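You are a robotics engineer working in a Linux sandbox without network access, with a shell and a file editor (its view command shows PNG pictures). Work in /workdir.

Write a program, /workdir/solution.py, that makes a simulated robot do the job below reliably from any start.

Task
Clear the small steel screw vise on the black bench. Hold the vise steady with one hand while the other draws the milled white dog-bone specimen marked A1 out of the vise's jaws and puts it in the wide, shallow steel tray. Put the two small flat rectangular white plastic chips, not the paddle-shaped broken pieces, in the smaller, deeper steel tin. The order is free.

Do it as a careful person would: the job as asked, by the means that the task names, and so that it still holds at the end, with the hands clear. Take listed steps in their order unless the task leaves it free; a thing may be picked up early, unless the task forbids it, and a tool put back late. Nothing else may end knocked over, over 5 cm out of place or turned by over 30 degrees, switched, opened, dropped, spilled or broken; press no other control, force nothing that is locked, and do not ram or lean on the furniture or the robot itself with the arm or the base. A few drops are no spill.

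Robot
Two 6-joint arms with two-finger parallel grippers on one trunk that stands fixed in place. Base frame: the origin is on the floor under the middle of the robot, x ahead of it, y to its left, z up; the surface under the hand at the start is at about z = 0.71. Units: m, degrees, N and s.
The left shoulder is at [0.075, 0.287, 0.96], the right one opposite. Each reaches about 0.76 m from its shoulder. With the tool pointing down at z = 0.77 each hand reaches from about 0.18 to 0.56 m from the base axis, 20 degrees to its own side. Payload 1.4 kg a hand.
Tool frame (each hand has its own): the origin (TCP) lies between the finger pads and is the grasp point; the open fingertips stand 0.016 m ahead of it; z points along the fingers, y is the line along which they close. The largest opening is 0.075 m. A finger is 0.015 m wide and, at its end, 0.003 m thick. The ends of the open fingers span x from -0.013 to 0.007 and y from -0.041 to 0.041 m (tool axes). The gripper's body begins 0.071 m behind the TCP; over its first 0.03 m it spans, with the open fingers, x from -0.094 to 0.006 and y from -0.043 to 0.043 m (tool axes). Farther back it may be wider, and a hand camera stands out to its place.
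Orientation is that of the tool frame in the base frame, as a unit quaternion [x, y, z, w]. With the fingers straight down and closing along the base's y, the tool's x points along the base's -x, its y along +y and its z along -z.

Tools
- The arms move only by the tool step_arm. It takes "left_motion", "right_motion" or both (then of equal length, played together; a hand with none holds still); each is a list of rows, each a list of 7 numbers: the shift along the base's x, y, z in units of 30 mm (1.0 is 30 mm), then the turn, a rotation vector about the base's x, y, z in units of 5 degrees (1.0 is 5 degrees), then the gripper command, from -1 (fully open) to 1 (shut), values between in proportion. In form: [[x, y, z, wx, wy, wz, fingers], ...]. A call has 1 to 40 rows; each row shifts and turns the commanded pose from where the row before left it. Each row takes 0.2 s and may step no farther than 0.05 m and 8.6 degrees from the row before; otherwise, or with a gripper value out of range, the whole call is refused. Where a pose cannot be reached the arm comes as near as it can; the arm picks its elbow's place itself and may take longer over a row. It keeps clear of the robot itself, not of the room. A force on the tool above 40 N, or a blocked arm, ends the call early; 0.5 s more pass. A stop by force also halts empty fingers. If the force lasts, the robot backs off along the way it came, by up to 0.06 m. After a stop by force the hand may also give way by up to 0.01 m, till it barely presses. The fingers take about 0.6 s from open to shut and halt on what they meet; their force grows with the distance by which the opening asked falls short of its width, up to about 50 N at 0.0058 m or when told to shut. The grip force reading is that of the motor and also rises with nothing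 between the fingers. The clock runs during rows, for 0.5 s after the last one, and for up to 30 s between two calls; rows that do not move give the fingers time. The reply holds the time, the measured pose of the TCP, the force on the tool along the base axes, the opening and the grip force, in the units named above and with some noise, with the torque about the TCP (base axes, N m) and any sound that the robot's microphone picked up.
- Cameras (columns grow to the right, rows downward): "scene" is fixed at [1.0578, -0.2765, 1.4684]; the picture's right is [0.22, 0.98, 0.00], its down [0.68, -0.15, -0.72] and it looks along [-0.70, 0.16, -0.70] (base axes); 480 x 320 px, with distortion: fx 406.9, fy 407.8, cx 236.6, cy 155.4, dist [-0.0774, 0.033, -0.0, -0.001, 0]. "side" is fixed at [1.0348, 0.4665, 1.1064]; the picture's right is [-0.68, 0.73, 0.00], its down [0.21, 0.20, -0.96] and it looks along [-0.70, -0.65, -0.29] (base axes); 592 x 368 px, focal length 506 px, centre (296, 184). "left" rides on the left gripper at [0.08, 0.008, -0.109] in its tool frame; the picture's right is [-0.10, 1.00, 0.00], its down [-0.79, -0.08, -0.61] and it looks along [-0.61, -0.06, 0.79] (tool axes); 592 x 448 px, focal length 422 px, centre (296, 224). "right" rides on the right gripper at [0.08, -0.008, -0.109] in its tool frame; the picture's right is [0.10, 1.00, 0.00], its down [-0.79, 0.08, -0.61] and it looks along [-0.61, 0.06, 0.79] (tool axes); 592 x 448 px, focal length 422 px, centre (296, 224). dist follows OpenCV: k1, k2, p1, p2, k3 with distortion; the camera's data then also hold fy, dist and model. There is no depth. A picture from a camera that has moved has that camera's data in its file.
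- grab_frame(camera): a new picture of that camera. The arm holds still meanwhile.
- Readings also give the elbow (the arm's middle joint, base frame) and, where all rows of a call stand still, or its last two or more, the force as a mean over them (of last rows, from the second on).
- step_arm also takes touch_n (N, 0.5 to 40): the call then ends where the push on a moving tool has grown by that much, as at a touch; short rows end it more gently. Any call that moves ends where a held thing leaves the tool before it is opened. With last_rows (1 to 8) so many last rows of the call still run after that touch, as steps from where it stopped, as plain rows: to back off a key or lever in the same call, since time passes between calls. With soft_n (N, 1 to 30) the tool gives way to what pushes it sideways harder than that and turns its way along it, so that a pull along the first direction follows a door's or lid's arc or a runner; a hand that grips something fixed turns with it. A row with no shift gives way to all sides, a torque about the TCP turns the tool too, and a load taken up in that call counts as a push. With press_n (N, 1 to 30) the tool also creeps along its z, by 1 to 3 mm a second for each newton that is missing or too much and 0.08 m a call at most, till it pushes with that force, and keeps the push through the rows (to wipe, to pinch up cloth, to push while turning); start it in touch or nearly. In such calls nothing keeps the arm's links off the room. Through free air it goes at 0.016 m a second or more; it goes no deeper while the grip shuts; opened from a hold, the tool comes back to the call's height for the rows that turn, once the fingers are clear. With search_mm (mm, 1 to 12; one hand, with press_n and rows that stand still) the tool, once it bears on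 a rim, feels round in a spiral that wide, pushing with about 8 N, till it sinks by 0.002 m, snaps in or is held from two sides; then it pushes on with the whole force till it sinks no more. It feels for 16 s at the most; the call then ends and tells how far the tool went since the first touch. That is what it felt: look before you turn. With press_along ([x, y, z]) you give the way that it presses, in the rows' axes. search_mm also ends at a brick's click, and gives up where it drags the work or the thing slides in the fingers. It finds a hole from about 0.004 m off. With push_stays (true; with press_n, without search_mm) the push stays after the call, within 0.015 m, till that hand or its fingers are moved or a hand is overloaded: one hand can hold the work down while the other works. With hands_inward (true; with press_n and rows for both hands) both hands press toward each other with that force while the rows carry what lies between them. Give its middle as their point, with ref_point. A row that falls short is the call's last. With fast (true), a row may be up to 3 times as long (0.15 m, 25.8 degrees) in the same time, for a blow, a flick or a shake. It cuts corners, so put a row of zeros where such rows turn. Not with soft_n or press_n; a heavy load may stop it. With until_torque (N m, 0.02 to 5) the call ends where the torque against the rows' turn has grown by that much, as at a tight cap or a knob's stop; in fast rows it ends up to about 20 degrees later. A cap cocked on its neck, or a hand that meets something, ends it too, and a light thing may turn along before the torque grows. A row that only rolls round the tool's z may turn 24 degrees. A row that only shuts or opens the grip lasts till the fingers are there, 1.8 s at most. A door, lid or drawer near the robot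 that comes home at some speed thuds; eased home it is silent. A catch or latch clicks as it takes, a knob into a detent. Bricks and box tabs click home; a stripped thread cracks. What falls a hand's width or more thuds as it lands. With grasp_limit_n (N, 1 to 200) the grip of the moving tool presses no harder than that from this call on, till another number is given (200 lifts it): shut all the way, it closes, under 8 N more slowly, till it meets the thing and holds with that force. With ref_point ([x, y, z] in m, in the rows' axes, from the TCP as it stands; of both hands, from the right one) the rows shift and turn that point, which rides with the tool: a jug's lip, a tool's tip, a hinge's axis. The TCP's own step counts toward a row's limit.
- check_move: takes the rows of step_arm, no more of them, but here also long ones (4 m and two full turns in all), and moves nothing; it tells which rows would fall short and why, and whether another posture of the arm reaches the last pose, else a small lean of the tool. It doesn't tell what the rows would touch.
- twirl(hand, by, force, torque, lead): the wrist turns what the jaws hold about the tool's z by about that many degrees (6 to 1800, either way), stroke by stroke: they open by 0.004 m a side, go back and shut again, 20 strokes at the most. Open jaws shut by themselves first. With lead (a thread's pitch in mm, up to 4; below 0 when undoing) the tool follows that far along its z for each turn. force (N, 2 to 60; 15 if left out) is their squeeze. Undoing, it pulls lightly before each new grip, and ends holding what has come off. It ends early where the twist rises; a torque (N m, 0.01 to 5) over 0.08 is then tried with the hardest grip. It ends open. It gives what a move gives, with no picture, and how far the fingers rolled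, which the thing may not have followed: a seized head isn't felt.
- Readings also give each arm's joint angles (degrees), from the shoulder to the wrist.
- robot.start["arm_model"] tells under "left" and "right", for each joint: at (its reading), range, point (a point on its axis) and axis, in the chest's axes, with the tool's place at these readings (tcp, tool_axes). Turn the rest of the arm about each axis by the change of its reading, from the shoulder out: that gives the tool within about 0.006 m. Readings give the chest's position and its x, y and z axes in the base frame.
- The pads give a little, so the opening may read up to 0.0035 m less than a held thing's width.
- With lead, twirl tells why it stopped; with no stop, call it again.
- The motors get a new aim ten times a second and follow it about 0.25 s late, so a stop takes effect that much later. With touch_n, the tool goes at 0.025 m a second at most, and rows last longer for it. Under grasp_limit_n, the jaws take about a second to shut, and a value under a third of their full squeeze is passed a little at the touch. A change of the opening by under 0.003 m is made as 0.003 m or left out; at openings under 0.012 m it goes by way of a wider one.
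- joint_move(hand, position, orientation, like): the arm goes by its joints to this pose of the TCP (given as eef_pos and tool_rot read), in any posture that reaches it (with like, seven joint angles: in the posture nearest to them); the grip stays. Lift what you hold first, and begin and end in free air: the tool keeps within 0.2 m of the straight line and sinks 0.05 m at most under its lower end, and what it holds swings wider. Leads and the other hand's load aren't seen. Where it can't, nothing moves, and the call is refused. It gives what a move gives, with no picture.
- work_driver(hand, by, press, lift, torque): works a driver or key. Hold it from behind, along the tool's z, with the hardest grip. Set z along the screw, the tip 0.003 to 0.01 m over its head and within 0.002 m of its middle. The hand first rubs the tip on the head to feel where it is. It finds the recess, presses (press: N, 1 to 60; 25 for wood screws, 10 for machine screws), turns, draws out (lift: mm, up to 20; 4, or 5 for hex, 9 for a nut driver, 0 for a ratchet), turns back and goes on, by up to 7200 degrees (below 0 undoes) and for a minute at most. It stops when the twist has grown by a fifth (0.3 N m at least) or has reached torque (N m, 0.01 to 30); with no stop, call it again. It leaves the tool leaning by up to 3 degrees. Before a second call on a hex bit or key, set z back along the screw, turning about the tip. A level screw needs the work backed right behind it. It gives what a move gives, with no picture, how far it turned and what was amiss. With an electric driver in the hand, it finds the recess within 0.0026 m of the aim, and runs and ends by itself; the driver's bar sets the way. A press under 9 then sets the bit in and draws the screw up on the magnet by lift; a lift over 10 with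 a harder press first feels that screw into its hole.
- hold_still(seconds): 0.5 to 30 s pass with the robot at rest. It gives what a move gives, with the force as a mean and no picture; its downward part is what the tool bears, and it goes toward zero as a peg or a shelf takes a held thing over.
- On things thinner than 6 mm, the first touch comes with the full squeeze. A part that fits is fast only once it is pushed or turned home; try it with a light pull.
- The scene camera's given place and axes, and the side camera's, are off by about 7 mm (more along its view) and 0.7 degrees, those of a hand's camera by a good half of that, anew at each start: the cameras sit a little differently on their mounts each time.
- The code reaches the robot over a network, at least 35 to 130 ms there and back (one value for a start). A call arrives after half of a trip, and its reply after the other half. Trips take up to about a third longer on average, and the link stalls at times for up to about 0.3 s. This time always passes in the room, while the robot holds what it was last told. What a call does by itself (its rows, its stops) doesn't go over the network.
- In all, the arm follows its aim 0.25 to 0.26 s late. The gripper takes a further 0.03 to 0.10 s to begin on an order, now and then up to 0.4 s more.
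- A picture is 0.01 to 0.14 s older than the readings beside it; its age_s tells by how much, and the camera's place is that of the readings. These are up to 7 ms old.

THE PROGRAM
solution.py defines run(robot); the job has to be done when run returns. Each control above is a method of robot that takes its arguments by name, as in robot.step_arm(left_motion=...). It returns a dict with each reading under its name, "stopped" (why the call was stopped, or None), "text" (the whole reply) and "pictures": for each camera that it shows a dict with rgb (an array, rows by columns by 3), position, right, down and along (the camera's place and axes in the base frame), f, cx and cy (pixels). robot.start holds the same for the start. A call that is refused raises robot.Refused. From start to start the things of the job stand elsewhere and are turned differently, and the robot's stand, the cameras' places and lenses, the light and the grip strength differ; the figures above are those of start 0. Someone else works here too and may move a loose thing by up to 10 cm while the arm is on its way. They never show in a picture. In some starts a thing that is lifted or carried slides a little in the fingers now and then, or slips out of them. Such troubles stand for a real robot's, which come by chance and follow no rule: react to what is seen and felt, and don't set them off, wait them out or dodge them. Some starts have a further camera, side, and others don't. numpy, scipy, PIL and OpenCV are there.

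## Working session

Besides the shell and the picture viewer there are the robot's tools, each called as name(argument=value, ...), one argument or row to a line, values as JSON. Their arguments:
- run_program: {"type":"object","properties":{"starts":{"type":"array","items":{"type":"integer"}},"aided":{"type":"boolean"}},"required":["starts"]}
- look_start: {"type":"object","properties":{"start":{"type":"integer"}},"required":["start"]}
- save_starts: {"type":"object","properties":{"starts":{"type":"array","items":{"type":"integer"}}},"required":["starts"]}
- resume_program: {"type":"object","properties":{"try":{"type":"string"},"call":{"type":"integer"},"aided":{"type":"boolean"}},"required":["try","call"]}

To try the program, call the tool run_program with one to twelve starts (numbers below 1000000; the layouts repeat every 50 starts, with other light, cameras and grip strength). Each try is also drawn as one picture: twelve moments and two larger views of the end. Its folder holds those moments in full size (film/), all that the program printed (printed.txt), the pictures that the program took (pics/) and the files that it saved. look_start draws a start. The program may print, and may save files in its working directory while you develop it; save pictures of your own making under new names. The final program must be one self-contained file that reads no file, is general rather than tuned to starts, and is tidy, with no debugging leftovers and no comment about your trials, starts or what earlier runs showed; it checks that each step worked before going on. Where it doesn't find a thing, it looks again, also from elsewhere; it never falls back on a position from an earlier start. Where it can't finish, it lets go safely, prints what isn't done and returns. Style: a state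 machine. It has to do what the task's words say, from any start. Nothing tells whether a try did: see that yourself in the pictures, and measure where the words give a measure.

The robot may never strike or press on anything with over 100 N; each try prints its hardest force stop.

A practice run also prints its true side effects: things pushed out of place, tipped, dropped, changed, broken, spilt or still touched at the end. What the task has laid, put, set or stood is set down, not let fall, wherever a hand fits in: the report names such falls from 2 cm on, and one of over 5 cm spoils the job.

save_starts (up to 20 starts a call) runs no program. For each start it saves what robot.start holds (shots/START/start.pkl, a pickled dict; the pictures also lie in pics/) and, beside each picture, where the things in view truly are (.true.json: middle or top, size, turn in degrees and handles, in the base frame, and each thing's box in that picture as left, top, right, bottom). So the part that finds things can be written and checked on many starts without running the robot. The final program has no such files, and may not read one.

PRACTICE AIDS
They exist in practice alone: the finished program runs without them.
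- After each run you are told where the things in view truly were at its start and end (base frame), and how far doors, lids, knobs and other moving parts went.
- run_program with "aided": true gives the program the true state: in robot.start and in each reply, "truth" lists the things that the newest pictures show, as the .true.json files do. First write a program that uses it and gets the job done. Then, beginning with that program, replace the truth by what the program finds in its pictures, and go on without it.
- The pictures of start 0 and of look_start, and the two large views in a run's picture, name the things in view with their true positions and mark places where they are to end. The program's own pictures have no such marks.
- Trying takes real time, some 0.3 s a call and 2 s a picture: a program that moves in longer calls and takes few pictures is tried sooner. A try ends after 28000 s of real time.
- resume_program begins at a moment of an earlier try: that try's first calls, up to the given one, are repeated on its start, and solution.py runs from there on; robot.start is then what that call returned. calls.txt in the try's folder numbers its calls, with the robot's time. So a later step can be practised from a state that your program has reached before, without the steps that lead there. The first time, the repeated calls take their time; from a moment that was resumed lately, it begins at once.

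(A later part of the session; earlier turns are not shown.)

```bash
cd /workdir && cat src/d_world.py
```

```text
JOINT_SIGMA = np.array([1.5, 1.5, 1.5, 3.5, 3.5, 4.5]) * DEG
MOUNT_SIGMA = np.array([0.0023, 0.0023, 0.005] + [0.3 * DEG] * 3)
STAND_SIGMA = np.array([0.005, 0.005, 0.01] + [0.55 * DEG] * 3)
WOBBLE_SIGMA = np.array([0.0015] * 3 + [0.3 * DEG] * 3)
STEEP = 0.6
BESIDE = np.vstack([np.zeros(3), 0.007 * heading(np.arange(6) * np.pi / 3)])


class Fit(namedtuple("Fit", "shape mean cov shown matched strain")):
    """An outline laid on a picture: the estimate, its samples' fate, and how far it strained the prior."""

    @property
    def place(self):
        return self.mean[-4:-1]

    @property
    def score(self):
        return self.matched.sum() / self.shown.sum()


def kind_of(name):
    return name.split()[0]


def finger_outline(opening):
    """The two fingers' outline against a light ground, in the tool's frame."""
    inner = np.array([(6, -0.4, 16), (-5.5, -0.4, 16), (-18, -0.4, 2.5), (-36.5, -0.4, -25)])
    outer = np.array([(6, 1.1, 15), (6, 6.2, -13), (6, 11, -25)])
    one = Shape([(a, b, [0, into, 0]) for line, into in ((inner, 1), (outer, -1))
                 for a, b in zip(line, line[1:])], [], 3)
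    parts = (one.points + [0, opening / 2, 0], one.along, one.outward)
    return [np.vstack([part, part * [1, -1, 1]]) for part in parts]


def nudged(pose, twist):
    """A pose shifted and turned along its own axes."""
    return Pose(pose.p + (pose.R @ twist[..., :3, None])[..., 0], pose.R @ turn(twist[..., 3:]))


def adjust(view, camera, outline, prior, prior_cov, reaches):
    """Fits unknowns so that outline samples fall on the picture's edges.

    camera(values) is the camera's pose in the outline's frame. The last unknown is how far (px)
    bright edges bloom outward. Returns the estimate, its covariance and which samples matched.
    """
    mean, stiffness = prior, np.linalg.inv(prior_cov)
    probes = np.vstack([np.zeros(len(mean)), 1e-5 * np.eye(len(mean))])
    for reach in reaches:
        cameras = camera(mean + probes)
        pixels, normals = view.outline(pick(cameras, 0), *outline)
        offset, found = view.edges(pixels, normals, reach)
        J = dot(view.project(cameras, outline[0])[1:] - pixels, normals).T / 1e-5
        J[:, -1] = 1
        offset, change = offset - mean[-1], np.zeros(len(mean))
        for scale in np.maximum(reach * np.array([1.0, 0.5, 0.35]), 0.7):
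            weight = found / (1 + ((offset - J @ change) / scale) ** 2) ** 2
            weight = weight / (0.7 * scale) ** 2 * min(1.0, 40 / len(offset))
            cov = np.linalg.inv(stiffness + J.T * weight @ J)
            change = cov @ (J.T @ (weight * offset) + stiffness @ (prior - mean))
        mean = mean + change
    return mean, cov, found & (np.abs(offset - J @ change) < 0.45 * reach)


class World:
    """What the pictures have told about the things, the cameras' mounts and the joints' errors."""

    def __init__(self, cameras):
        self.filter = Filter()
        self.shapes = {}
        self.chip_count = 0
        self.last_seen = {}
        self.anchored = set()
        self.bare = np.zeros(GRID.shape[:2], np.uint8)
        self.front = WORK_AREA[0, 0]
        self.close_search = False
        for name in cameras:
            self.filter.reset(name, MOUNT_SIGMA if name in HANDS else STAND_SIGMA)
        for hand in HANDS:
            self.doubt(hand)

    def joint_error(self, hand):
        return self.filter[hand + " joints"]

    def doubt(self, hand):
        """Gives up what was learnt about an arm's joints."""
        self.filter.reset(hand + " joints", JOINT_SIGMA)
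        self.anchored.discard(hand)

    @property
    def home(self):
        """Where the vise stood before the work began; empty until it has been seen."""
        return self.filter["home"]

    def with_vise_at(self, place):
        """A copy of the world as it would be after the vise was slid to a place."""
        world = copy(self)
        world.filter = deepcopy(self.filter)
        world.filter.mean[self.filter.index("vise")] = place
        world.bare = self.bare | (self.thing("vise").distance(GRID) < 0.03)
        return world

    def thing(self, name):
        if name not in self.shapes:
            raise Setback(f"the {kind_of(name)} is no longer where it was")
        return Thing(self.shapes[name], on_bench(self.filter[name]))

    def things(self, *but):
        return [self.thing(name) for name in self.shapes if name not in but]

    def fixtures(self, *but):
        """The things that are tall enough to hide others."""
        return self.things("specimen", *self.known("chip"), *but)

    def gap(self, thing, name):
        """How far a known thing's outline is from another thing."""
        shape, pose = self.thing(name)
        return thing.distance(to_base(pose, shape.points)).min()

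    def known(self, kind):
        return [name for name in self.shapes if kind_of(name) == kind]

    def forget(self, name):
        self.shapes.pop(name, None)
        self.filter.drop(name)

    def unknowns(self, view):
        """Where the filter keeps what a view's camera pose depends on."""
        more = ("wobble", view.name + " joints") if view.name in HANDS else ()
        return self.filter.index(view.name, *more)

    def camera(self, view, values=None):
        if values is None:
            values = self.filter.mean[self.unknowns(view)]
        pose = view.given
        if view.name in HANDS:
            joints = view.joints[view.name]
            read = forward(view.name, joints)[0]
            true = nudged(forward(view.name, joints + values[..., 12:18])[0], values[..., 6:12])
            pose = Pose(true.p + true.R @ ((pose.p - read.p) @ read.R), true.R @ read.R.T @ pose.R)
        return nudged(pose, values[..., :6])

    def begin(self, view):
        """Prepares for a new picture: fresh wobble, and the arms are masked out."""
        self.filter.reset("wobble", WOBBLE_SIGMA)
        if view.name in HANDS:
            self.filter.loosen(view.name + " joints", 0.05 * JOINT_SIGMA)
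        camera = self.camera(view)
        for hand in HANDS:
            pose = forward(hand, view.joints[hand] + self.joint_error(hand))[0]
            centres, radii = arm_spheres(hand, pose, view.openings[hand])
            ends = np.cumsum([len(FINGER), len(FINGER), len(PALM), len(HOUSING), 3])
            parts = np.split(np.arange(len(radii)), ends)
            for part in parts[:3] if hand == view.name else parts:
                view.cover(camera, centres[part], radii[part])

    def prior(self, index, sigma, mean):
        """The estimate of some unknowns, followed by further, independent ones."""
        cov = np.diag(np.r_[np.zeros(len(index)), np.square(sigma)])
        cov[:len(index), :len(index)] = self.filter.cov[np.ix_(index, index)]
        return np.r_[self.filter.mean[index], mean], cov

    def unhidden(self, view, points, things):
        camera = self.camera(view)
        shown = view.shows(view.project(camera, points))
        for thing in things:
            shown &= ~thing.hides(points, camera.p)
        return shown

    def visible(self, view, thing, name):
        """A thing's outline as it faces the camera, and which of its samples nothing hides."""
        shape, camera = thing.shape, self.camera(view)
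        facing = [1, -1 if shape.upright and thing.local(camera.p)[1] < 0 else 1, 1]
        outline = [part * facing for part in (shape.points, shape.along, shape.outward)]
        if shape is CHIP:
            # A wall that faces the camera may be bright or dark, so its middle stands for it.
            outline[0] -= np.outer(shape.outward @ thing.local(camera.p) > 0, 0.002 * UP)
        points = to_base(thing.pose, outline[0])
        return outline, self.unhidden(view, points, [thing] * (shape is VISE) + self.fixtures(name))

    def fit(self, view, name, shape, place):
        """Fits a shape's outline near a place, together with the camera's pose."""
        thing, index = Thing(shape, on_bench(place)), self.unknowns(view)
        outline, shown = self.visible(view, thing, name)
        if shown.mean() < 0.3:
            return None
        scale = view.f / np.linalg.norm(thing.pose.p - self.camera(view).p) / 1000
        bloom = max(0.4, scale * (shape is CHIP))
        prior, prior_cov = self.prior(index, [0.03, 0.03, 0.3, bloom], np.r_[place, 0.3])
        reaches = np.maximum(scale * np.array([5, 3.5, 2.5, 1.5, 1.2]) * max(1, shape.radius / 0.06), 2)
        reaches = np.r_[reaches, max(2, 1.2 * scale)]

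        def camera(values):
            return seen_from(on_bench(values[..., -4:-1]), self.camera(view, values))

        mean, cov, hits = adjust(view, camera, [part[shown] for part in outline], prior, prior_cov, reaches)
        matched = np.zeros(len(shown), bool)
        matched[shown] = hits
        strain = (mean - prior) @ np.linalg.solve(prior_cov, mean - prior)
        return Fit(shape, mean, cov, shown, matched, strain)

    def keep(self, view, name, fit):
        """Takes a fit into the estimate. An arm whose errors are still unknown gets more leeway."""
        self.filter.reset("sighting", [0.03, 0.03, 0.3], fit.place)
        index = np.r_[self.unknowns(view), self.filter.index("sighting")]
        self.filter.accept(index, fit.mean[:-1], fit.cov[:-1, :-1])
        self.filter.replace(name, "sighting", fit.shape.period, [0.001, 0.001, 0.0006 / fit.shape.radius],
                            20 if view.name in self.anchored else 35)
        self.shapes[name] = fit.shape
        self.last_seen[kind_of(name)] = fit.place

    def calibrate(self, view):
        """Finds how a hand's camera sits on its mount from the outline of the fingers."""
        mount = seen_from(forward(view.name, view.joints[view.name])[0], view.given)
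        index = self.filter.index(view.name)
        prior, prior_cov = self.prior(index, [0.2], [0.0])
        outline = finger_outline(view.openings[view.name])
        fits = [adjust(view, lambda values: nudged(mount, values[..., :6]), outline, prior, prior_cov,
                       np.r_[first, 10, 7, 5, 3, 3]) for first in ([30, 20, 14], [20, 14], [])]
        mean, cov, matched = max(fits, key=lambda fit: fit[2].sum())
        if matched.reshape(2, -1).mean(1).min() < 0.6:
            return False
        self.filter.accept(index, mean[:6], cov[:6, :6] + 0.01 * prior_cov[:6, :6])
        return True

    def brightness(self, view, fit, points):
        """The picture's brightness at points of a fitted thing's frame."""
        return view.brightness(view.project(self.camera(view, fit.mean), to_base(on_bench(fit.place), points)))

    def has_neck(self, view, fit):
        """Whether a narrow, bright neck leads on from a rectangle's end, as on a broken piece."""
        white = np.median(self.brightness(view, fit, CHIP_FACE))
        for end in (-1, 1):
            points = np.array([(end * x, y, 2) for x in (22, 26, 30) for y in (-8, -3, -1.5, 0, 1.5, 3, 8)])
            bright = (self.brightness(view, fit, points / 1000) > 0.6 * white).reshape(3, -1)
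            if bright[:, 1:-1].any(1).all() and bright[:, [0, -1]].mean() < 0.4:
                return True
        return False

    def abuts(self, view, fit, side):
        """Whether a rectangle's side touches a bright thing that runs on past both its corners."""
        out, along = CHIP.outward[CHIP.side == side][0], CHIP.along[CHIP.side == side][0]
        white = np.median(self.brightness(view, fit, CHIP_FACE))
        beyond = (CHIP.box_half + np.arange(1, 12)[:, None] / 1000) * out + 0.002 * UP
        lines = [beyond + end * (CHIP.box_half + past) * along for end in (-1, 1) for past in (0, 0.004, 0.008)]
        return all((self.brightness(view, fit, line) > 0.6 * white).mean() > 0.5 for line in lines)

    def is_chip(self, view, fit):
        """A chip is a blank, bright rectangle of the right size with dark bench along its sides.
        In a close search, one side may touch something else."""
        eye, pose = self.camera(view, fit.mean).p, on_bench(fit.place)
        shown = self.unhidden(view, to_base(pose, CHIP_FACE), self.fixtures())
        if shown.mean() < 0.7 or not self.unhidden(view, to_base(pose, CHIP_FACE * [2.5, 1.5, 1]), []).all():
            return False
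        face = self.brightness(view, fit, CHIP_FACE[shown])
        facing = CHIP.outward @ pose.R.T @ (eye - pose.p) > 0
        around = CHIP.points + 0.003 * CHIP.outward - 0.004 * facing[:, None] * UP
        dark = self.brightness(view, fit, around) < 0.6 * np.median(face)
        shown = self.unhidden(view, to_base(pose, around), self.fixtures())
        bloom = fit.mean[-1] * np.linalg.norm(eye - pose.p) / view.f
        brightest = np.bincount(CHIP.side, ~dark & shown).argmax()
        if self.close_search and self.abuts(view, fit, brightest):
            dark[CHIP.side == brightest] = True
        return (all(dark[CHIP.side == side].mean() > 0.3 and (dark | ~shown)[CHIP.side == side].mean() > 0.7
                    for side in range(4))
                and dark.mean() > 0.6 and dark[shown].mean() > 0.88
                and np.percentile(face, 3) > 0.6 * np.median(face) and -0.0007 < bloom < 0.0012)

    def is_specimen(self, view, fit):
        """Both tabs and an unbroken neck must show; a standing one must be seen from the side."""
        thing = Thing(fit.shape, on_bench(fit.place))
        part = np.digitize(fit.shape.points[:, 0], [-0.0225, 0.0225])
        if min(fit.matched[part == i].mean() for i in range(3)) < (0.3 if fit.shape.upright else 0.45):
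            return False
        if fit.shape is CLAMPED and not ("vise" in self.shapes and self.thing("vise").distance(
                to_base(thing.pose, CLAMPED.points)).min() < 0.002):
            return False
        if not fit.shape.upright:
            neck = self.brightness(view, fit, np.linspace([-0.024, 0, 0.003], [0.024, 0, 0.003], 25))
            return neck.min() > 0.6 * np.median(neck)
        spine = fit.shape.box_middle + np.linspace([-0.045, 0, 0], [0.045, 0, 0], 46)
        shown = self.unhidden(view, to_base(thing.pose, spine), self.fixtures())
        face = self.brightness(view, fit, spine)[shown]
        return (shown.any() and np.percentile(face, 20) > 0.74 * np.median(face)
                and abs(unit(thing.local(self.camera(view).p))[1]) > 0.25)

    def may_be_there(self, fit):
        """The specimen is on the bench, and on edge only near the vise or its last known place."""
        places = [self.last_seen[kind] for kind in ("vise", "specimen") if kind in self.last_seen]
        near = any(np.linalg.norm((fit.place - place)[:2]) < 0.22 for place in places)
        return fit.place[0] > self.front - 0.01 and (near or not fit.shape.upright)

    def convinces(self, view, name, fit, expected):
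        """Whether a fit is the thing. Less is asked where the thing was expected."""
        if fit is None or fit.strain > 20 or fit.shape is CHIP and self.has_neck(view, fit):
            return False
        least = 0.58 if fit.shape.upright else 0.75 if fit.shape in (CHIP, LYING) else 0.85
        if expected or fit.shape is CHIP and self.close_search:
            least -= 0.1
        if expected:
            return fit.score > least and fit.matched.sum() > 15
        if view.name not in HANDS:
            return fit.score > 0.68 and fit.shown.mean() > 0.6
        if fit.score < least or fit.shown.mean() < (0.7 if fit.shape is CHIP else 0.6):
            return False
        if unit(self.camera(view).p - on_bench(fit.place).p)[2] < STEEP - 0.05:
            return False
        if name in self.shapes and np.linalg.norm((self.filter[name] - fit.place)[:2]) > 0.15:
            return False
        if name == "specimen":
            return self.may_be_there(fit) and self.is_specimen(view, fit)
        if any(np.linalg.norm(self.filter[other][:2] - fit.place[:2]) < room
               for other, room in (("tray", 0.08), ("tin", 0.045), ("vise", 0.02))
               if other != name and other in self.shapes):
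            return False
        return fit.shape is not CHIP or self.is_chip(view, fit)

    def follow(self, view, name):
        """Looks for a known thing where it is expected, then just beside that place."""
        place, fits = self.filter[name], []
        for shift in BESIDE:
            fit = self.fit(view, name, self.shapes[name], place + shift)
            if self.convinces(view, name, fit, True) and np.linalg.norm((fit.place - place)[:2]) < 0.012:
                fits.append(fit)
                if fit.score > 0.95:
                    break
        if fits:
            self.keep(view, name, max(fits, key=lambda fit: fit.score - 0.01 * fit.strain))
        return bool(fits)

    def shows(self, view, kind, place):
        """Whether a picture shows a kind of thing at about a place in a container, where it may
        look lighter or darker than the steel."""
        return any(self.convinces(version, kind, self.fit(version, kind, shape, place + shift), True)
                   for shift, shape, version in product(BESIDE, SHAPES[kind], (view, view.negative())))

    def discover(self, view, kind):
        """Searches the whole picture for a kind of thing; gives the convincing fits, best first."""
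        count = (10 if kind in ("chip", "specimen") else 3) * (1 + self.close_search)
        fits = [self.fit(view, kind, shape, place) for shape in SHAPES[kind]
                for place in view.search(self.camera(view), shape, count)]
        return sorted((fit for fit in fits if self.convinces(view, kind, fit, False)),
                      key=lambda fit: 0.01 * fit.strain - fit.matched.mean())

    def leads(self, view, kind):
        """Where a fixed camera's picture suggests that a thing may be."""
        self.begin(view)
        return [fit.place for fit in self.discover(view, kind)[:2]]

    def in_plain_view(self, view, name):
        thing, eye = self.thing(name), self.camera(view).p
        sight = thing.local(eye)
        return (np.linalg.norm(sight) < 0.42 and unit(sight)[2] > STEEP
                and not (thing.shape.upright and abs(unit(sight)[1]) < 0.25)
                and self.visible(view, thing, name)[1].mean() > (0.7 if name == "vise" else 0.85))

    def note_front(self, view):
        """Notes the bench's front edge, which a camera beyond it sees against the lighter floor."""
        strip = GRID[GRID[:, 0, 0] < 0.52]
        brightness = view.brightness(view.project(view.given, strip.reshape(-1, 3)))
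        profile = np.median(brightness.reshape(strip.shape[:2]), 1)
        self.front = strip[np.argmax(profile[:-2] - profile[2:]) + 1, 0, 0]

    def middle(self):
        """A place on the bench between the two arms."""
        return np.array([self.front + 0.12, 0.0, 0.0])

    def note_bare(self, view):
        """Notes where a picture shows the dark bench with nothing on it."""
        camera, points = self.camera(view), GRID.reshape(-1, 3)
        pixels = view.project(camera, points)
        shown = view.shows(pixels) & (unit(camera.p - points)[:, 2] > 0.6) & (points[:, 0] > self.front + 0.02)
        dark = view.brightness(pixels) < 0.55 * np.percentile(view.gray, 99.5)
        self.bare.flat[shown] = dark[shown]

    def room(self, points):
        """How far the bench is known to be bare all round points."""
        room = cv2.distanceTransform(np.pad(self.bare, 1), cv2.DIST_L2, 5) * GRID_STEP
        cells = np.round((points[..., :2] - WORK_AREA[0]) / GRID_STEP).astype(int) + 1
        return room[tuple(np.moveaxis(np.clip(cells, 0, np.array(room.shape) - 1), -1, 0))]

    def observe(self, view, kinds):
        """Updates the things of some kinds from a hand's picture; gives the names of those it shows."""
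        self.begin(view)
        seen = set()
        for name in [kind for kind in ("vise", "tray", "tin", "specimen") if kind in kinds]:
            if name in self.shapes and self.follow(view, name):
                seen.add(name)
            else:
                for fit in self.discover(view, name)[:1]:
                    self.keep(view, name, fit)
                    seen.add(name)
            # Only the vise's outline is rich enough to be trusted while an arm's errors are unknown.
            if not seen and view.name not in self.anchored:
                return seen
            self.anchored.add(view.name)
        for name in [name for name in self.shapes if name not in seen and kind_of(name) in kinds]:
            if self.follow(view, name):
                seen.add(name)
            elif self.in_plain_view(view, name):
                self.forget(name)
        for place in [fit.place for fit in self.discover(view, "chip")]:
            near = [name for name in self.known("chip")
                    if np.linalg.norm((self.filter[name] - place)[:2]) < 0.017]
            self.chip_count += not near
            name = (near + [f"chip {self.chip_count}"])[0]
            fit = self.fit(view, name, CHIP, place)
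            if fit and name not in seen:
                self.keep(view, name, fit)
                seen.add(name)
        self.note_bare(view)
        return seen
```

```bash
cd /workdir && cat src/e_plan.py src/f_move.py
```

```text
# ----------------------------------------------------------------------------------- planning

def handle(x, y, z, closing, skew, lean, width, depth, cost, play=20):
    """Where the pads may close on a thing: ranges of x, y and z (mm), the direction of closing and
    how far the hand may be skewed and leant against it (degrees), the width there, how far the
    fingertips reach past the point (mm), a cost that ranks the handles, and by how much the open
    fingers should clear the width (mm)."""
    return [np.array([x, y, z, (-skew, skew), (-62, 62), (-lean, lean), (8, play)]
                     + [(value, value) for value in (closing + flip, width, depth, cost)], float)
            for flip in (0, 180)]


HANDLES = {
    VISE: handle((22, 22), (50.5, 50.5), (31, 38), 0, 3, 4, 30, 8, 0.0)         # bracket's sides
    + handle((12, 32), (50.5, 50.5), (37, 40), 90, 5, 12, 8.6, 4, 0.6)          # bracket's faces
    + handle((21, 21), (-30, -30), (33, 37), 0, 90, 4, 24.6, 7, 0.1)            # post
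    + handle((-30, -20), (2.5, 2.5), (30, 30), 90, 3, 40, 26, 6, 0.1)           # stem
    + handle((14, 14), (-49, 50), (10, 12), 0, 3, 4, 46, 4, 0.6),               # base plate
    CHIP: handle((-9, 9), (0, 0), (0, 0), 90, 22, 0, 18, 0, 0.0)
    + handle((0, 0), (-2, 2), (0, 0), 0, 14, 0, 30, 0, 0.3),
    LYING: handle((-45, -28), (0, 0), (0, 0), 90, 22, 0, 20, 0, 0.0)
    + handle((28, 45), (0, 0), (0, 0), 90, 22, 0, 20, 0, 0.0),
    **{shape: handle((-47, -27), (0, 0), (z - 1, z + 6), 90, 28, 22, 2, 6, 0.0, 25)
       + handle((27, 47), (0, 0), (z - 1, z + 6), 90, 28, 22, 2, 6, 0.0, 25)
       for shape, z in ((STANDING, 10), (CLAMPED, 30))}}
VISE_SHIFTS = np.vstack([np.zeros(3), 0.06 * heading(np.linspace(90, 270, 7) * DEG),
                         0.12 * heading(np.linspace(120, 240, 5) * DEG)])
UNFIT = 30.0
HOVER = 0.05
FLOOR = 0.004


class Plan(namedtuple("Plan", "pose opening width cost sample pull", defaults=[None])):
    """A hand pose with the fingers' opening, the width they will meet, the cost, the sample that
    the search found it by, and for a drag the pull. The fields may hold a whole batch."""

    def first(self):
        return Plan(pick(self.pose, 0), *(field[0] for field in self[1:5]))


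def evolve(cost, samples, rng, rounds=10):
    """Random search in the unit cube that narrows down on its best samples; gives them, best first."""
    costs = cost(samples)
    for spread in np.geomspace(0.15, 0.015, rounds):
        best = np.argsort(costs)[:24]
        children = np.repeat(samples[best], 10, 0)
        children += spread * rng.normal(size=children.shape) * (rng.random(children.shape) < 0.6)
        children = np.clip(children, 0, 0.999)
        samples, costs = np.vstack([samples[best], children]), np.r_[costs[best], cost(children)]
    return samples[np.argsort(costs)]


def shortfall(value, wanted, least):
    """No cost above the wanted value, a cost of 3 at the least, and a prohibitive one below it."""
    lack = np.maximum(wanted - value, 0) / (wanted - least)
    return 3 * np.minimum(lack, 1) ** 2 + (lack > 1) * (UNFIT + 10 * lack)


def separation(spheres, others, lift=0.0):
    """How near an arm comes to the other arm, on a way up by lift."""
    a, b = (np.float32(centres - BENCH * UP) for centres, _ in (spheres, others))
    squares = dot(a, a)[..., None] + dot(b, b)[..., None, :] - 2 * a @ np.swapaxes(b, -1, -2)
    below = b[..., None, :, 2] - a[..., 2:]
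    squares += (below - np.clip(below, 0, lift)) ** 2 - below ** 2
    return (np.sqrt(np.maximum(squares, 0)) - np.float32(spheres[1][:, None] + others[1])).min((-1, -2))


def closeness(spheres, others):
    return shortfall(separation(spheres, others, 0.12), 0.045, 0.012)


def from_shoulder(hand, points):
    return np.linalg.norm((points - shoulder(hand))[..., :2], axis=-1)


def unlike(poses, near):
    """The cost of departing from an earlier plan."""
    if near is None:
        return 0
    return (3 * np.minimum(np.linalg.norm(turn_between(near.pose.R, poses.R), axis=-1), 0.4)
            + 20 * np.minimum(np.linalg.norm(poses.p - near.pose.p, axis=-1), 0.03))


def seeded(samples, near):
    return samples if near is None else np.vstack([near.sample, samples])


class Planner:
    """Chooses hand poses that can be reached and that keep clear of everything."""

    def __init__(self, world):
        self.world = world
        self.rng = np.random.default_rng(0)

    def gaps(self, centres, radii, but):
        """How far spheres are from the things."""
        gap = np.full(centres.shape[:-1], 0.05)
        low = centres[..., 2] - radii < BENCH + 0.075
        for thing in self.world.things(but):
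            near = low & (np.abs(centres - thing.pose.p).max(-1) < thing.shape.radius + 0.07)
            gap[near] = np.minimum(gap[near], thing.distance(centres[near]) - (radii + 0 * gap)[near])
        return gap

    def pose_cost(self, hand, poses, opening, others=None, but=None):
        """What speaks against poses that the hand comes down to from above."""
        joints, spare = inverse(hand, poses)
        spare = np.minimum(spare, inverse(hand, shifted(poses, HOVER * UP))[1])
        cost = shortfall(spare, 0.025, 0.005) + 0.1 * joints[:, 5] ** 2
        good = np.flatnonzero(cost < UNFIT)
        cost[cost >= UNFIT] += 10 * UNFIT
        centres, radii = arm_spheres(hand, pick(poses, good), (opening + 0 * cost)[good])
        gap = np.min([self.gaps(centres + lift * UP, radii, but) for lift in (0, 0.015, 0.035)], 0)
        height = centres[..., 2] - radii - BENCH
        # Other things crowd the bench beyond the vise, so the hand's body stays high there.
        crowded_from = self.world.home[:1].min(initial=np.inf) + 0.1
        crowded = np.minimum(centres[..., 0] + radii - crowded_from, 0.1 - height)
        cost[good] += (shortfall(gap[:, :FINGER_COUNT].min(1), 0.008, 0.001)
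                       + shortfall(height[:, ABOVE_PADS].min(1), 0.012, 0.004)
                       + shortfall(np.minimum(gap, height)[:, FINGER_COUNT:].min(1), 0.02, 0.003)
                       + 100 * np.maximum(crowded[:, FINGER_COUNT:], 0).max(1))
        if others is not None:
            cost[good] += closeness((centres, radii), others)
        return cost

    def grips(self, hand, name, samples, others=None, near=None):
        """The grips on a thing that samples of the unit cube stand for."""
        thing = self.world.thing(name)
        flat = thing.shape in (CHIP, LYING)
        table = np.array(HANDLES[thing.shape])
        low, high = np.moveaxis(table[(samples[:, 0] * len(table)).astype(int)], -1, 0)
        values = low + (high - low) * np.pad(samples[:, 1:], ((0, 0), (0, 4)))
        x, y, z, skew, tilt, lean, play, closing, width, depth, rank = values.T
        R = thing.pose.R @ tool_turn((closing - 90 + skew) * DEG, tilt * DEG, lean * DEG)
        pad = np.c_[np.clip(tilt / 5, -4, 4) * flat, 0 * depth, 1000 * FINGERTIP - depth] / 1000
        poses = Pose(to_base(thing.pose, values[:, :3] / 1000) - (R @ pad[..., None])[..., 0], R)
        opening = (width + play) / 1000
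        cost = self.pose_cost(hand, poses, opening, others) + rank + unlike(poses, near)
        cost += (tilt / (45 if flat else 70)) ** 2 + (1.5 - 1.5 * samples[:, 7]) ** 2
        if thing.shape is not VISE:
            shut = finger_centres(poses, width / 1000)
            cost += shortfall(self.gaps(shut, FINGERS[:, 3], name).min(1), 0.008, 0.002)
            cost += (skew / 16) ** 2 + (lean / 16) ** 2
            cost += ((np.abs(x) - 33 * (thing.shape is not CHIP)) / 10) ** 2
        if thing.shape.upright:
            # The foot of a thing on edge can kick out from under fingers that pinch it high up.
            cost += (1 + (skew / 10) ** 2) * 2 * samples[:, 3] ** 2
        return Plan(poses, opening, width / 1000, cost, samples)

    def grip(self, hand, name, others=None, near=None, to=None):
        """The best grip on a thing. With near, one like that earlier plan is preferred; with to,
        the hand must be able to keep it when the thing is at that place."""
        def grips(samples):
            plan = self.grips(hand, name, samples, others, near)
            if to is None:
                return plan
            there = carried(plan.pose, self.world.thing(name).pose, on_bench(to))
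            return plan._replace(cost=plan.cost + self.pose_cost(hand, there, plan.opening, but=name))

        samples = seeded(self.rng.random((3000, 8)), near)
        return grips(evolve(lambda v: grips(v).cost, samples, self.rng)[:1]).first()

    def hold(self, hand, near=None):
        """A grip on the vise, chosen together with the other hand's grip on the specimen."""
        def holds(v):
            return self.grips(hand, "vise", v, near=near)

        def draws(v):
            return self.grips(OTHER[hand], "specimen", v)

        def cost(v):
            hold, draw = holds(v[:, :8]), draws(v[:, 8:])
            return hold.cost + draw.cost + closeness(arm_spheres(OTHER[hand], draw.pose, draw.opening),
                                                     arm_spheres(hand, hold.pose, hold.opening))

        halves = []
        for grips in (holds, draws):
            samples = self.rng.random((8000, 8))
            costs = grips(samples).cost
            fit = np.argsort(costs)[:max(30, (costs < UNFIT).sum())]
            halves.append(samples[self.rng.choice(fit, 3000)])
        samples = np.hstack(halves)
        kinds = (samples[:, 0] * len(HANDLES[VISE])).astype(int)
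        best = np.vstack([evolve(cost, samples[kinds == kind], self.rng, 3)[:24] for kind in set(kinds)])
        best = evolve(cost, seeded(best, near), self.rng, 14)[:1]
        return holds(best[:, :8])._replace(cost=cost(best), sample=best).first()

    def search(self, poses, cost, low, high, near=None):
        """The best parameters within bounds, and a plan with their pose and cost."""
        def values(samples):
            return low + (high - low) * samples

        samples = seeded(self.rng.random((3000, len(low))), near)
        best = evolve(lambda v: cost(values(v)), samples, self.rng)[:1]
        return values(best)[0], Plan(pick(poses(values(best)), 0), 0.0, 0.0, cost(values(best))[0], best[0])

    def setdown(self, hand, name, load, others, spared, near=None):
        """A hand pose that sets the load down inside a container, away from the spared points;
        with no container named, on bare bench where the other hand can take it over."""
        opening, level = load.width + 0.012, BENCH + FLOOR * bool(name) + 0.004
        tips = np.array([(x, y * opening / 2, FINGERTIP) for x in (-0.006, 0.006) for y in (-1, 1)])
        if name:
            box = self.world.thing(name)
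            frame, inner = box.pose, (box.shape.box_middle + box.shape.box_half).max(0)[:2] - 0.007
        else:
            frame, inner = on_bench(self.world.middle()), np.array([0.1, 0.16])

        def poses(v):
            R = tool_turn(v[:, 2], v[:, 3], v[:, 4])
            p = to_base(frame, v[:, :3] * [1, 1, 0]) - R @ load.points.mean(0)
            p[:, 2] = level - (np.vstack([load.points, tips]) @ R[:, 2].T).min(0)
            return Pose(p, R)

        def cost(v):
            candidates = poses(v)
            placed = to_base(candidates, load.points)
            total = self.pose_cost(hand, candidates, opening, others) + unlike(candidates, near)
            if name:
                total += shortfall((inner - np.abs(box.local(placed)[..., :2])).min((1, 2)), 0.02, 0.004)
            else:
                total += shortfall(self.world.room(placed).min(1), 0.045, 0.015)
                total += 30 * np.maximum(from_shoulder(OTHER[hand], placed.mean(1)) - 0.45, 0)
            total += shortfall(level - placed[..., 2].mean(1), -0.011, -0.018)
            total += 6 * (1 - candidates.R[:, 2] @ load.up) + 0.3 * dot(v[:, :2], v[:, :2] / inner ** 2)
            for point in spared:
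                total += 30 * np.maximum(0.035 - np.linalg.norm((placed.mean(1) - point)[:, :2], axis=1), 0)
            return total

        limits = np.r_[inner, np.pi, 62 * DEG, 30 * DEG]
        return self.search(poses, cost, -limits, limits, near)[1]

    def drag(self, hand, name, near=None):
        """Where shut fingertips can press on a thing to pull it into the open, and the pull.
        The hand stays steep, or the fingertips would slide off."""
        thing = self.world.thing(name)
        top = thing.shape.box_middle[0] + thing.shape.box_half[0]
        outline = to_base(thing.pose, thing.shape.points[::3])
        spots = np.maximum(top[:2] - 0.005, 0)

        def poses(v):
            R = tool_turn(v[:, 2], v[:, 3], v[:, 4])
            spot = to_base(thing.pose, np.c_[v[:, :2], top[2] + 0.003 + 0 * v[:, 0]])
            tip = np.outer(np.clip(0.02 * v[:, 3], -0.006, 0.006), [1, 0, 0]) + FINGERTIP * UP
            return Pose(spot - (R @ tip[..., None])[..., 0], R)

        def cost(v):
            start, pull = poses(v), heading(v[:, 5]) * v[:, 6:]
            total = unlike(start, near) + dot(v[:, 3:5], v[:, 3:5]) + dot(v[:, :2], v[:, :2] / top[:2] ** 2)
            total += shortfall(-start.R[:, 2, 2], np.cos(36 * DEG), np.cos(41 * DEG))
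            total += np.max([self.pose_cost(hand, shifted(start, share * pull), 0.0)
                             for share in (0, 0.25, 0.6, 1)], 0)
            for other in self.world.things(name):
                least = min(other.distance(outline).min(), 0.003)
                gap = [other.distance(outline + share * pull[:, None]).min(1) for share in (0.25, 0.6, 1)]
                total += shortfall(np.min(gap, 0), least + 0.006, least - 0.001)
            end = thing.pose.p + pull
            total += 100 * np.maximum(0.035 - self.world.room(end), 0) + 10 * v[:, 6]
            return total + 40 * np.maximum(from_shoulder(hand, end) - 0.54, 0)

        limits = np.r_[spots, np.pi, 40 * DEG, 40 * DEG, np.pi]
        best, plan = self.search(poses, cost, np.r_[-limits, 0.03], np.r_[limits, 0.08], near)
        return plan._replace(pull=heading(best[5]) * best[6])

    def places_for_vise(self):
        """The places at and near its home that the vise can be slid to without pushing anything,
        each with the length of the way."""
        world, start = self.world, self.world.filter["vise"]
        for place in world.home + VISE_SHIFTS:
            way = np.r_[(place - start)[:2], wrap(place[2] - start[2])]
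            gaps = np.array([[world.gap(Thing(VISE, on_bench(start + share * way)), other)
                              for other in world.shapes if other != "vise"] for share in np.linspace(0, 1, 9)])
            length, clear = np.linalg.norm(way[:2]), (gaps > np.minimum(gaps[0] - 0.002, 0.01)).all()
            if clear and length > 0.025 and place[0] > world.front + 0.06:
                yield place, length

    def viewpoint(self, hand, thing, name, stance, others, load):
        """A hand pose, turned much like a stance, from which its camera has a clear view of a thing."""
        target, nearest = thing.pose.p, 0.245 + 1.2 * thing.shape.radius
        own = np.arctan2(*(target - shoulder(hand))[1::-1])
        points = to_base(thing.pose, thing.shape.points[::len(thing.shape.points) // 7])

        def poses(v):
            R = tool_turn(own + v[:, 0], v[:, 1], v[:, 2])
            return Pose(target - v[:, 3:] * (R @ CAMERA_AIM) - R @ CAMERA_PLACE[hand], R)

        def cost(v):
            candidates = poses(v)
            sight = -candidates.R @ CAMERA_AIM
            total = self.pose_cost(hand, candidates, WIDEST, others) + 10 * (v[:, 3] - nearest)
            total += np.square(v[:, :3] - stance) @ [1.5, 4, 4]
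            total += shortfall(sight[:, 2], STEEP + 0.15, STEEP + 0.02)
            if thing.shape.upright:
                total += 15 * np.maximum(0.5 - np.abs(sight @ thing.pose.R[:, 1]), 0)
            for other in self.world.fixtures(name):
                total += 8 * other.hides(points, target + v[:, 3:] * sight).mean(1)
            along = np.clip(sight @ (others[0] - target).T, 0, v[:, 3:])
            aside = np.linalg.norm(others[0] - target - along[..., None] * sight[:, None], axis=-1) - others[1]
            total += 5 * np.clip(1 - aside.min(1) / thing.shape.radius, 0, 1)
            if load:
                total += 20 * (1 - candidates.R[:, 2] @ load.up)
                total += shortfall(to_base(candidates, load.points)[..., 2].min(1) - BENCH, 0.12, 0.1)
            return total + shortfall(candidates.p[:, 2] - BENCH, 0.14, 0.125)

        return self.search(poses, cost, np.r_[np.array([-100, -25, -30]) * DEG, nearest],
                           np.r_[np.array([100, 35, 30]) * DEG, nearest + 0.15])[1]


# ------------------------------------------------------------------------------------- moving

CLEAR, CRUISE = BENCH + 0.075, BENCH + 0.16
PARKED = {hand: Pose(np.array([0.17, 0.52 * side, 0.93]), tool_turn(np.pi / 2 * side, 0.0, 0.0))
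          for hand, side in SIDE.items()}
STILL = [0.0] * 6


def alike(a, b, within):
    return (np.linalg.norm((a.p - b.p)[:2]) < within
            and np.linalg.norm(turn_between(a.R, b.R)) < 10 * DEG)


def overhead(hand, pose):
    """The pose at cruising height over a lower one. A stretched arm bounces, so it is drawn in."""
    if pose.p[2] >= CRUISE:
        return pose
    above = shifted(pose, (CRUISE - pose.p[2]) * UP)
    stretch = np.interp(inverse(hand, above)[0][2], [15 * DEG, 60 * DEG], [0.05, 0])
    return shifted(above, stretch * unit((shoulder(hand) - pose.p) * [1, 1, 0]))


def eased(count):
    """How far along a way each of count steps leads, with a gentle start and stop."""
    speeds = np.minimum(np.arange(count) + 0.5, 3)
    shares = np.r_[0, np.cumsum(np.minimum(speeds, speeds[::-1]))]
    return shares[:, None] / shares[-1]


def rows_of(path):
    """The steps along a path in step_arm's units."""
    return np.c_[np.diff(path.p, axis=0) / 0.03, turn_between(path.R[:-1], path.R[1:]) / (5 * DEG)]


class Arms:
    """Moves the hands to true poses, allowing for the joints' errors and friction."""

    def __init__(self, robot, world):
        self.robot, self.world, self.reading = robot, world, robot.start
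        self.asked = dict.fromkeys(HANDS, WIDEST)

    def joints(self, hand):
        R = Rotation.from_quat(self.reading[hand + "_tool_rot"]).as_matrix()
        return inverse(hand, Pose(np.array(self.reading[hand + "_eef_pos"], float), R))[0]

    def pose(self, hand):
        return forward(hand, self.joints(hand) + self.world.joint_error(hand))[0]

    def opening(self, hand):
        return self.reading[hand + "_grip_width"]

    def grips_something(self, hand):
        squeezes = self.reading[hand + "_gripper_force"] > 5
        return self.asked[hand] == 0 and self.opening(hand) > 0.0006 and squeezes

    def spheres(self, hand):
        return arm_spheres(hand, self.pose(hand), self.opening(hand))

    def view(self, camera):
        picture = self.robot.grab_frame(camera=camera)["pictures"][camera]
        return View(camera, picture, {hand: self.joints(hand) for hand in HANDS},
                    {hand: self.opening(hand) for hand in HANDS})

    def path(self, hand, start, end, pace):
        """Poses to command between two true poses: even in the joints, and never sagging."""
        first, last = (inverse(hand, pose)[0] - self.world.joint_error(hand) for pose in (start, end))
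        last = np.clip(last, JOINT_LOW, JOINT_HIGH)
        for shares in map(eased, range(1, 200)):
            path = forward(hand, first + shares * (last - first))[0]
            line = path.p[0] + shares * (path.p[-1] - path.p[0])
            path.p[:, 2] = np.maximum(path.p[:, 2], line[:, 2])
            if alike(start, end, 0.09):
                path = Pose(line, path.R)
            if np.linalg.norm(rows_of(path).reshape(-1, 3), axis=1).max() <= pace:
                break
        return path

    def play(self, rows, rest=1, **options):
        """Plays rows for one or both hands, with the fingers as they were last asked."""
        length = max(map(len, rows.values())) + rest
        padded = {hand: [[*map(float, row), 1 - 2 * self.asked[hand] / WIDEST]
                         for row in [*own, *[STILL] * (length - len(own))]] for hand, own in rows.items()}
        for begin in range(0, length, 40):
            motions = {hand + "_motion": own[begin:begin + 40] for hand, own in padded.items()}
            try:
                self.reading = self.robot.step_arm(**motions, **options)
            except self.robot.Refused as refusal:
                raise Setback(f"a move was refused: {refusal}") from refusal
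            if self.reading["stopped"]:
                raise Setback(f"a move was {self.reading['stopped']}")

    def fingers(self, hand, opening, **options):
        self.asked[hand] = float(opening)
        self.play({hand: []}, rest=3, **options)

    def slide(self, hand, goal, pace=0.65, **options):
        self.play({hand: rows_of(self.path(hand, self.pose(hand), goal, pace))}, **options)

    def rise(self, hand):
        """Lifts the hand straight up and with care till it is clear, then to cruising height."""
        start = self.pose(hand)
        for step in (0.02, 0.04, 0.04):
            height = self.pose(hand).p[2]
            if height < CLEAR:
                self.slide(hand, shifted(start, (height + step - start.p[2]) * UP))
        for _ in range(2):
            if self.pose(hand).p[2] < CRUISE - 0.012:
                self.slide(hand, overhead(hand, start))

    def passes_clear(self, hand, start, end):
        """Whether the way between two poses keeps clear of the other arm."""
        joints = np.linspace(inverse(hand, start)[0], inverse(hand, end)[0], 25)
        spheres = arm_spheres(hand, forward(hand, joints)[0], max(self.opening(hand), self.asked[hand]))
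        apart = separation(spheres, self.spheres(OTHER[hand]))
        return apart.min() > min(0.025, apart[0] - 0.003, apart[-1] - 0.003)

    def travel(self, hand, goal):
        """Takes a hand up, across above everything on the bench, and down to its goal."""
        self.rise(hand)
        start, above = self.pose(hand), overhead(hand, goal)
        aside = [-0.04, 0.13 * SIDE[hand], 0.02]
        for stops in ([above], [shifted(start, aside), shifted(above, aside), above]):
            if all(self.passes_clear(hand, *leg) for leg in zip([start] + stops, stops)):
                break
        else:
            raise Setback(f"the other arm is in the {hand} hand's way")
        for stop in stops:
            self.slide(hand, stop, 0.8 if self.grips_something(hand) else 1.4, rest=2)
        if goal.p[2] < CRUISE:
            self.slide(hand, goal, rest=2)

    def park(self, hand):
        if np.linalg.norm(self.pose(hand).p - PARKED[hand].p) > 0.08:
            self.travel(hand, PARKED[hand])

    def haul(self, hand, goal):
        """Moves a hand to a pose against friction, then takes the strain off the soft joints."""
        lag = np.zeros(3)
        for _ in range(3):
            if not alike(self.pose(hand), goal, 0.01):
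                self.slide(hand, goal, 0.15, rest=2)
                lag += goal.p - self.pose(hand).p
        self.slide(hand, shifted(self.pose(hand), -0.7 * lag), 0.3)

    def descend(self, hand, goal, touch=False):
        """Lowers the hand to a pose in shrinking steps; with touch, on until it rests on something.
        The joints are soft, so steps that the hand does not follow only build up a light push.
        Tells whether it got there."""
        bottom = goal.p[2] - 0.012 * touch
        mark, push, lag = np.inf, np.zeros(3), 0.0
        for _ in range(30):
            now = self.pose(hand).p
            if now[2] < mark - 0.002:
                mark, push = now[2], np.zeros(3)
            move = (goal.p - now) * [1, 1, 0] * (np.linalg.norm(push[:2]) < 0.007)
            height, aside = now[2] - goal.p[2], np.linalg.norm(move)
            step = np.clip(0.4 * height, 0.004, 0.015)
            blocked = -push[2] > (0.011 if height < 0.008 else 0.018 + step) or lag > 0.038
            if blocked or now[2] < bottom + 0.0015 and aside < 0.003:
                break
            move[2] = max(-step * (aside < 0.0025 + 0.15 * abs(height)), bottom - now[2])
            self.slide(hand, Pose(now + move, goal.R))
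            push += move
            lag = max(lag + self.pose(hand).p[2] - now[2] - move[2], 0)
        error = self.pose(hand).p - goal.p
        return error[2] < 0.011 and np.linalg.norm(error[:2]) < 0.006
```

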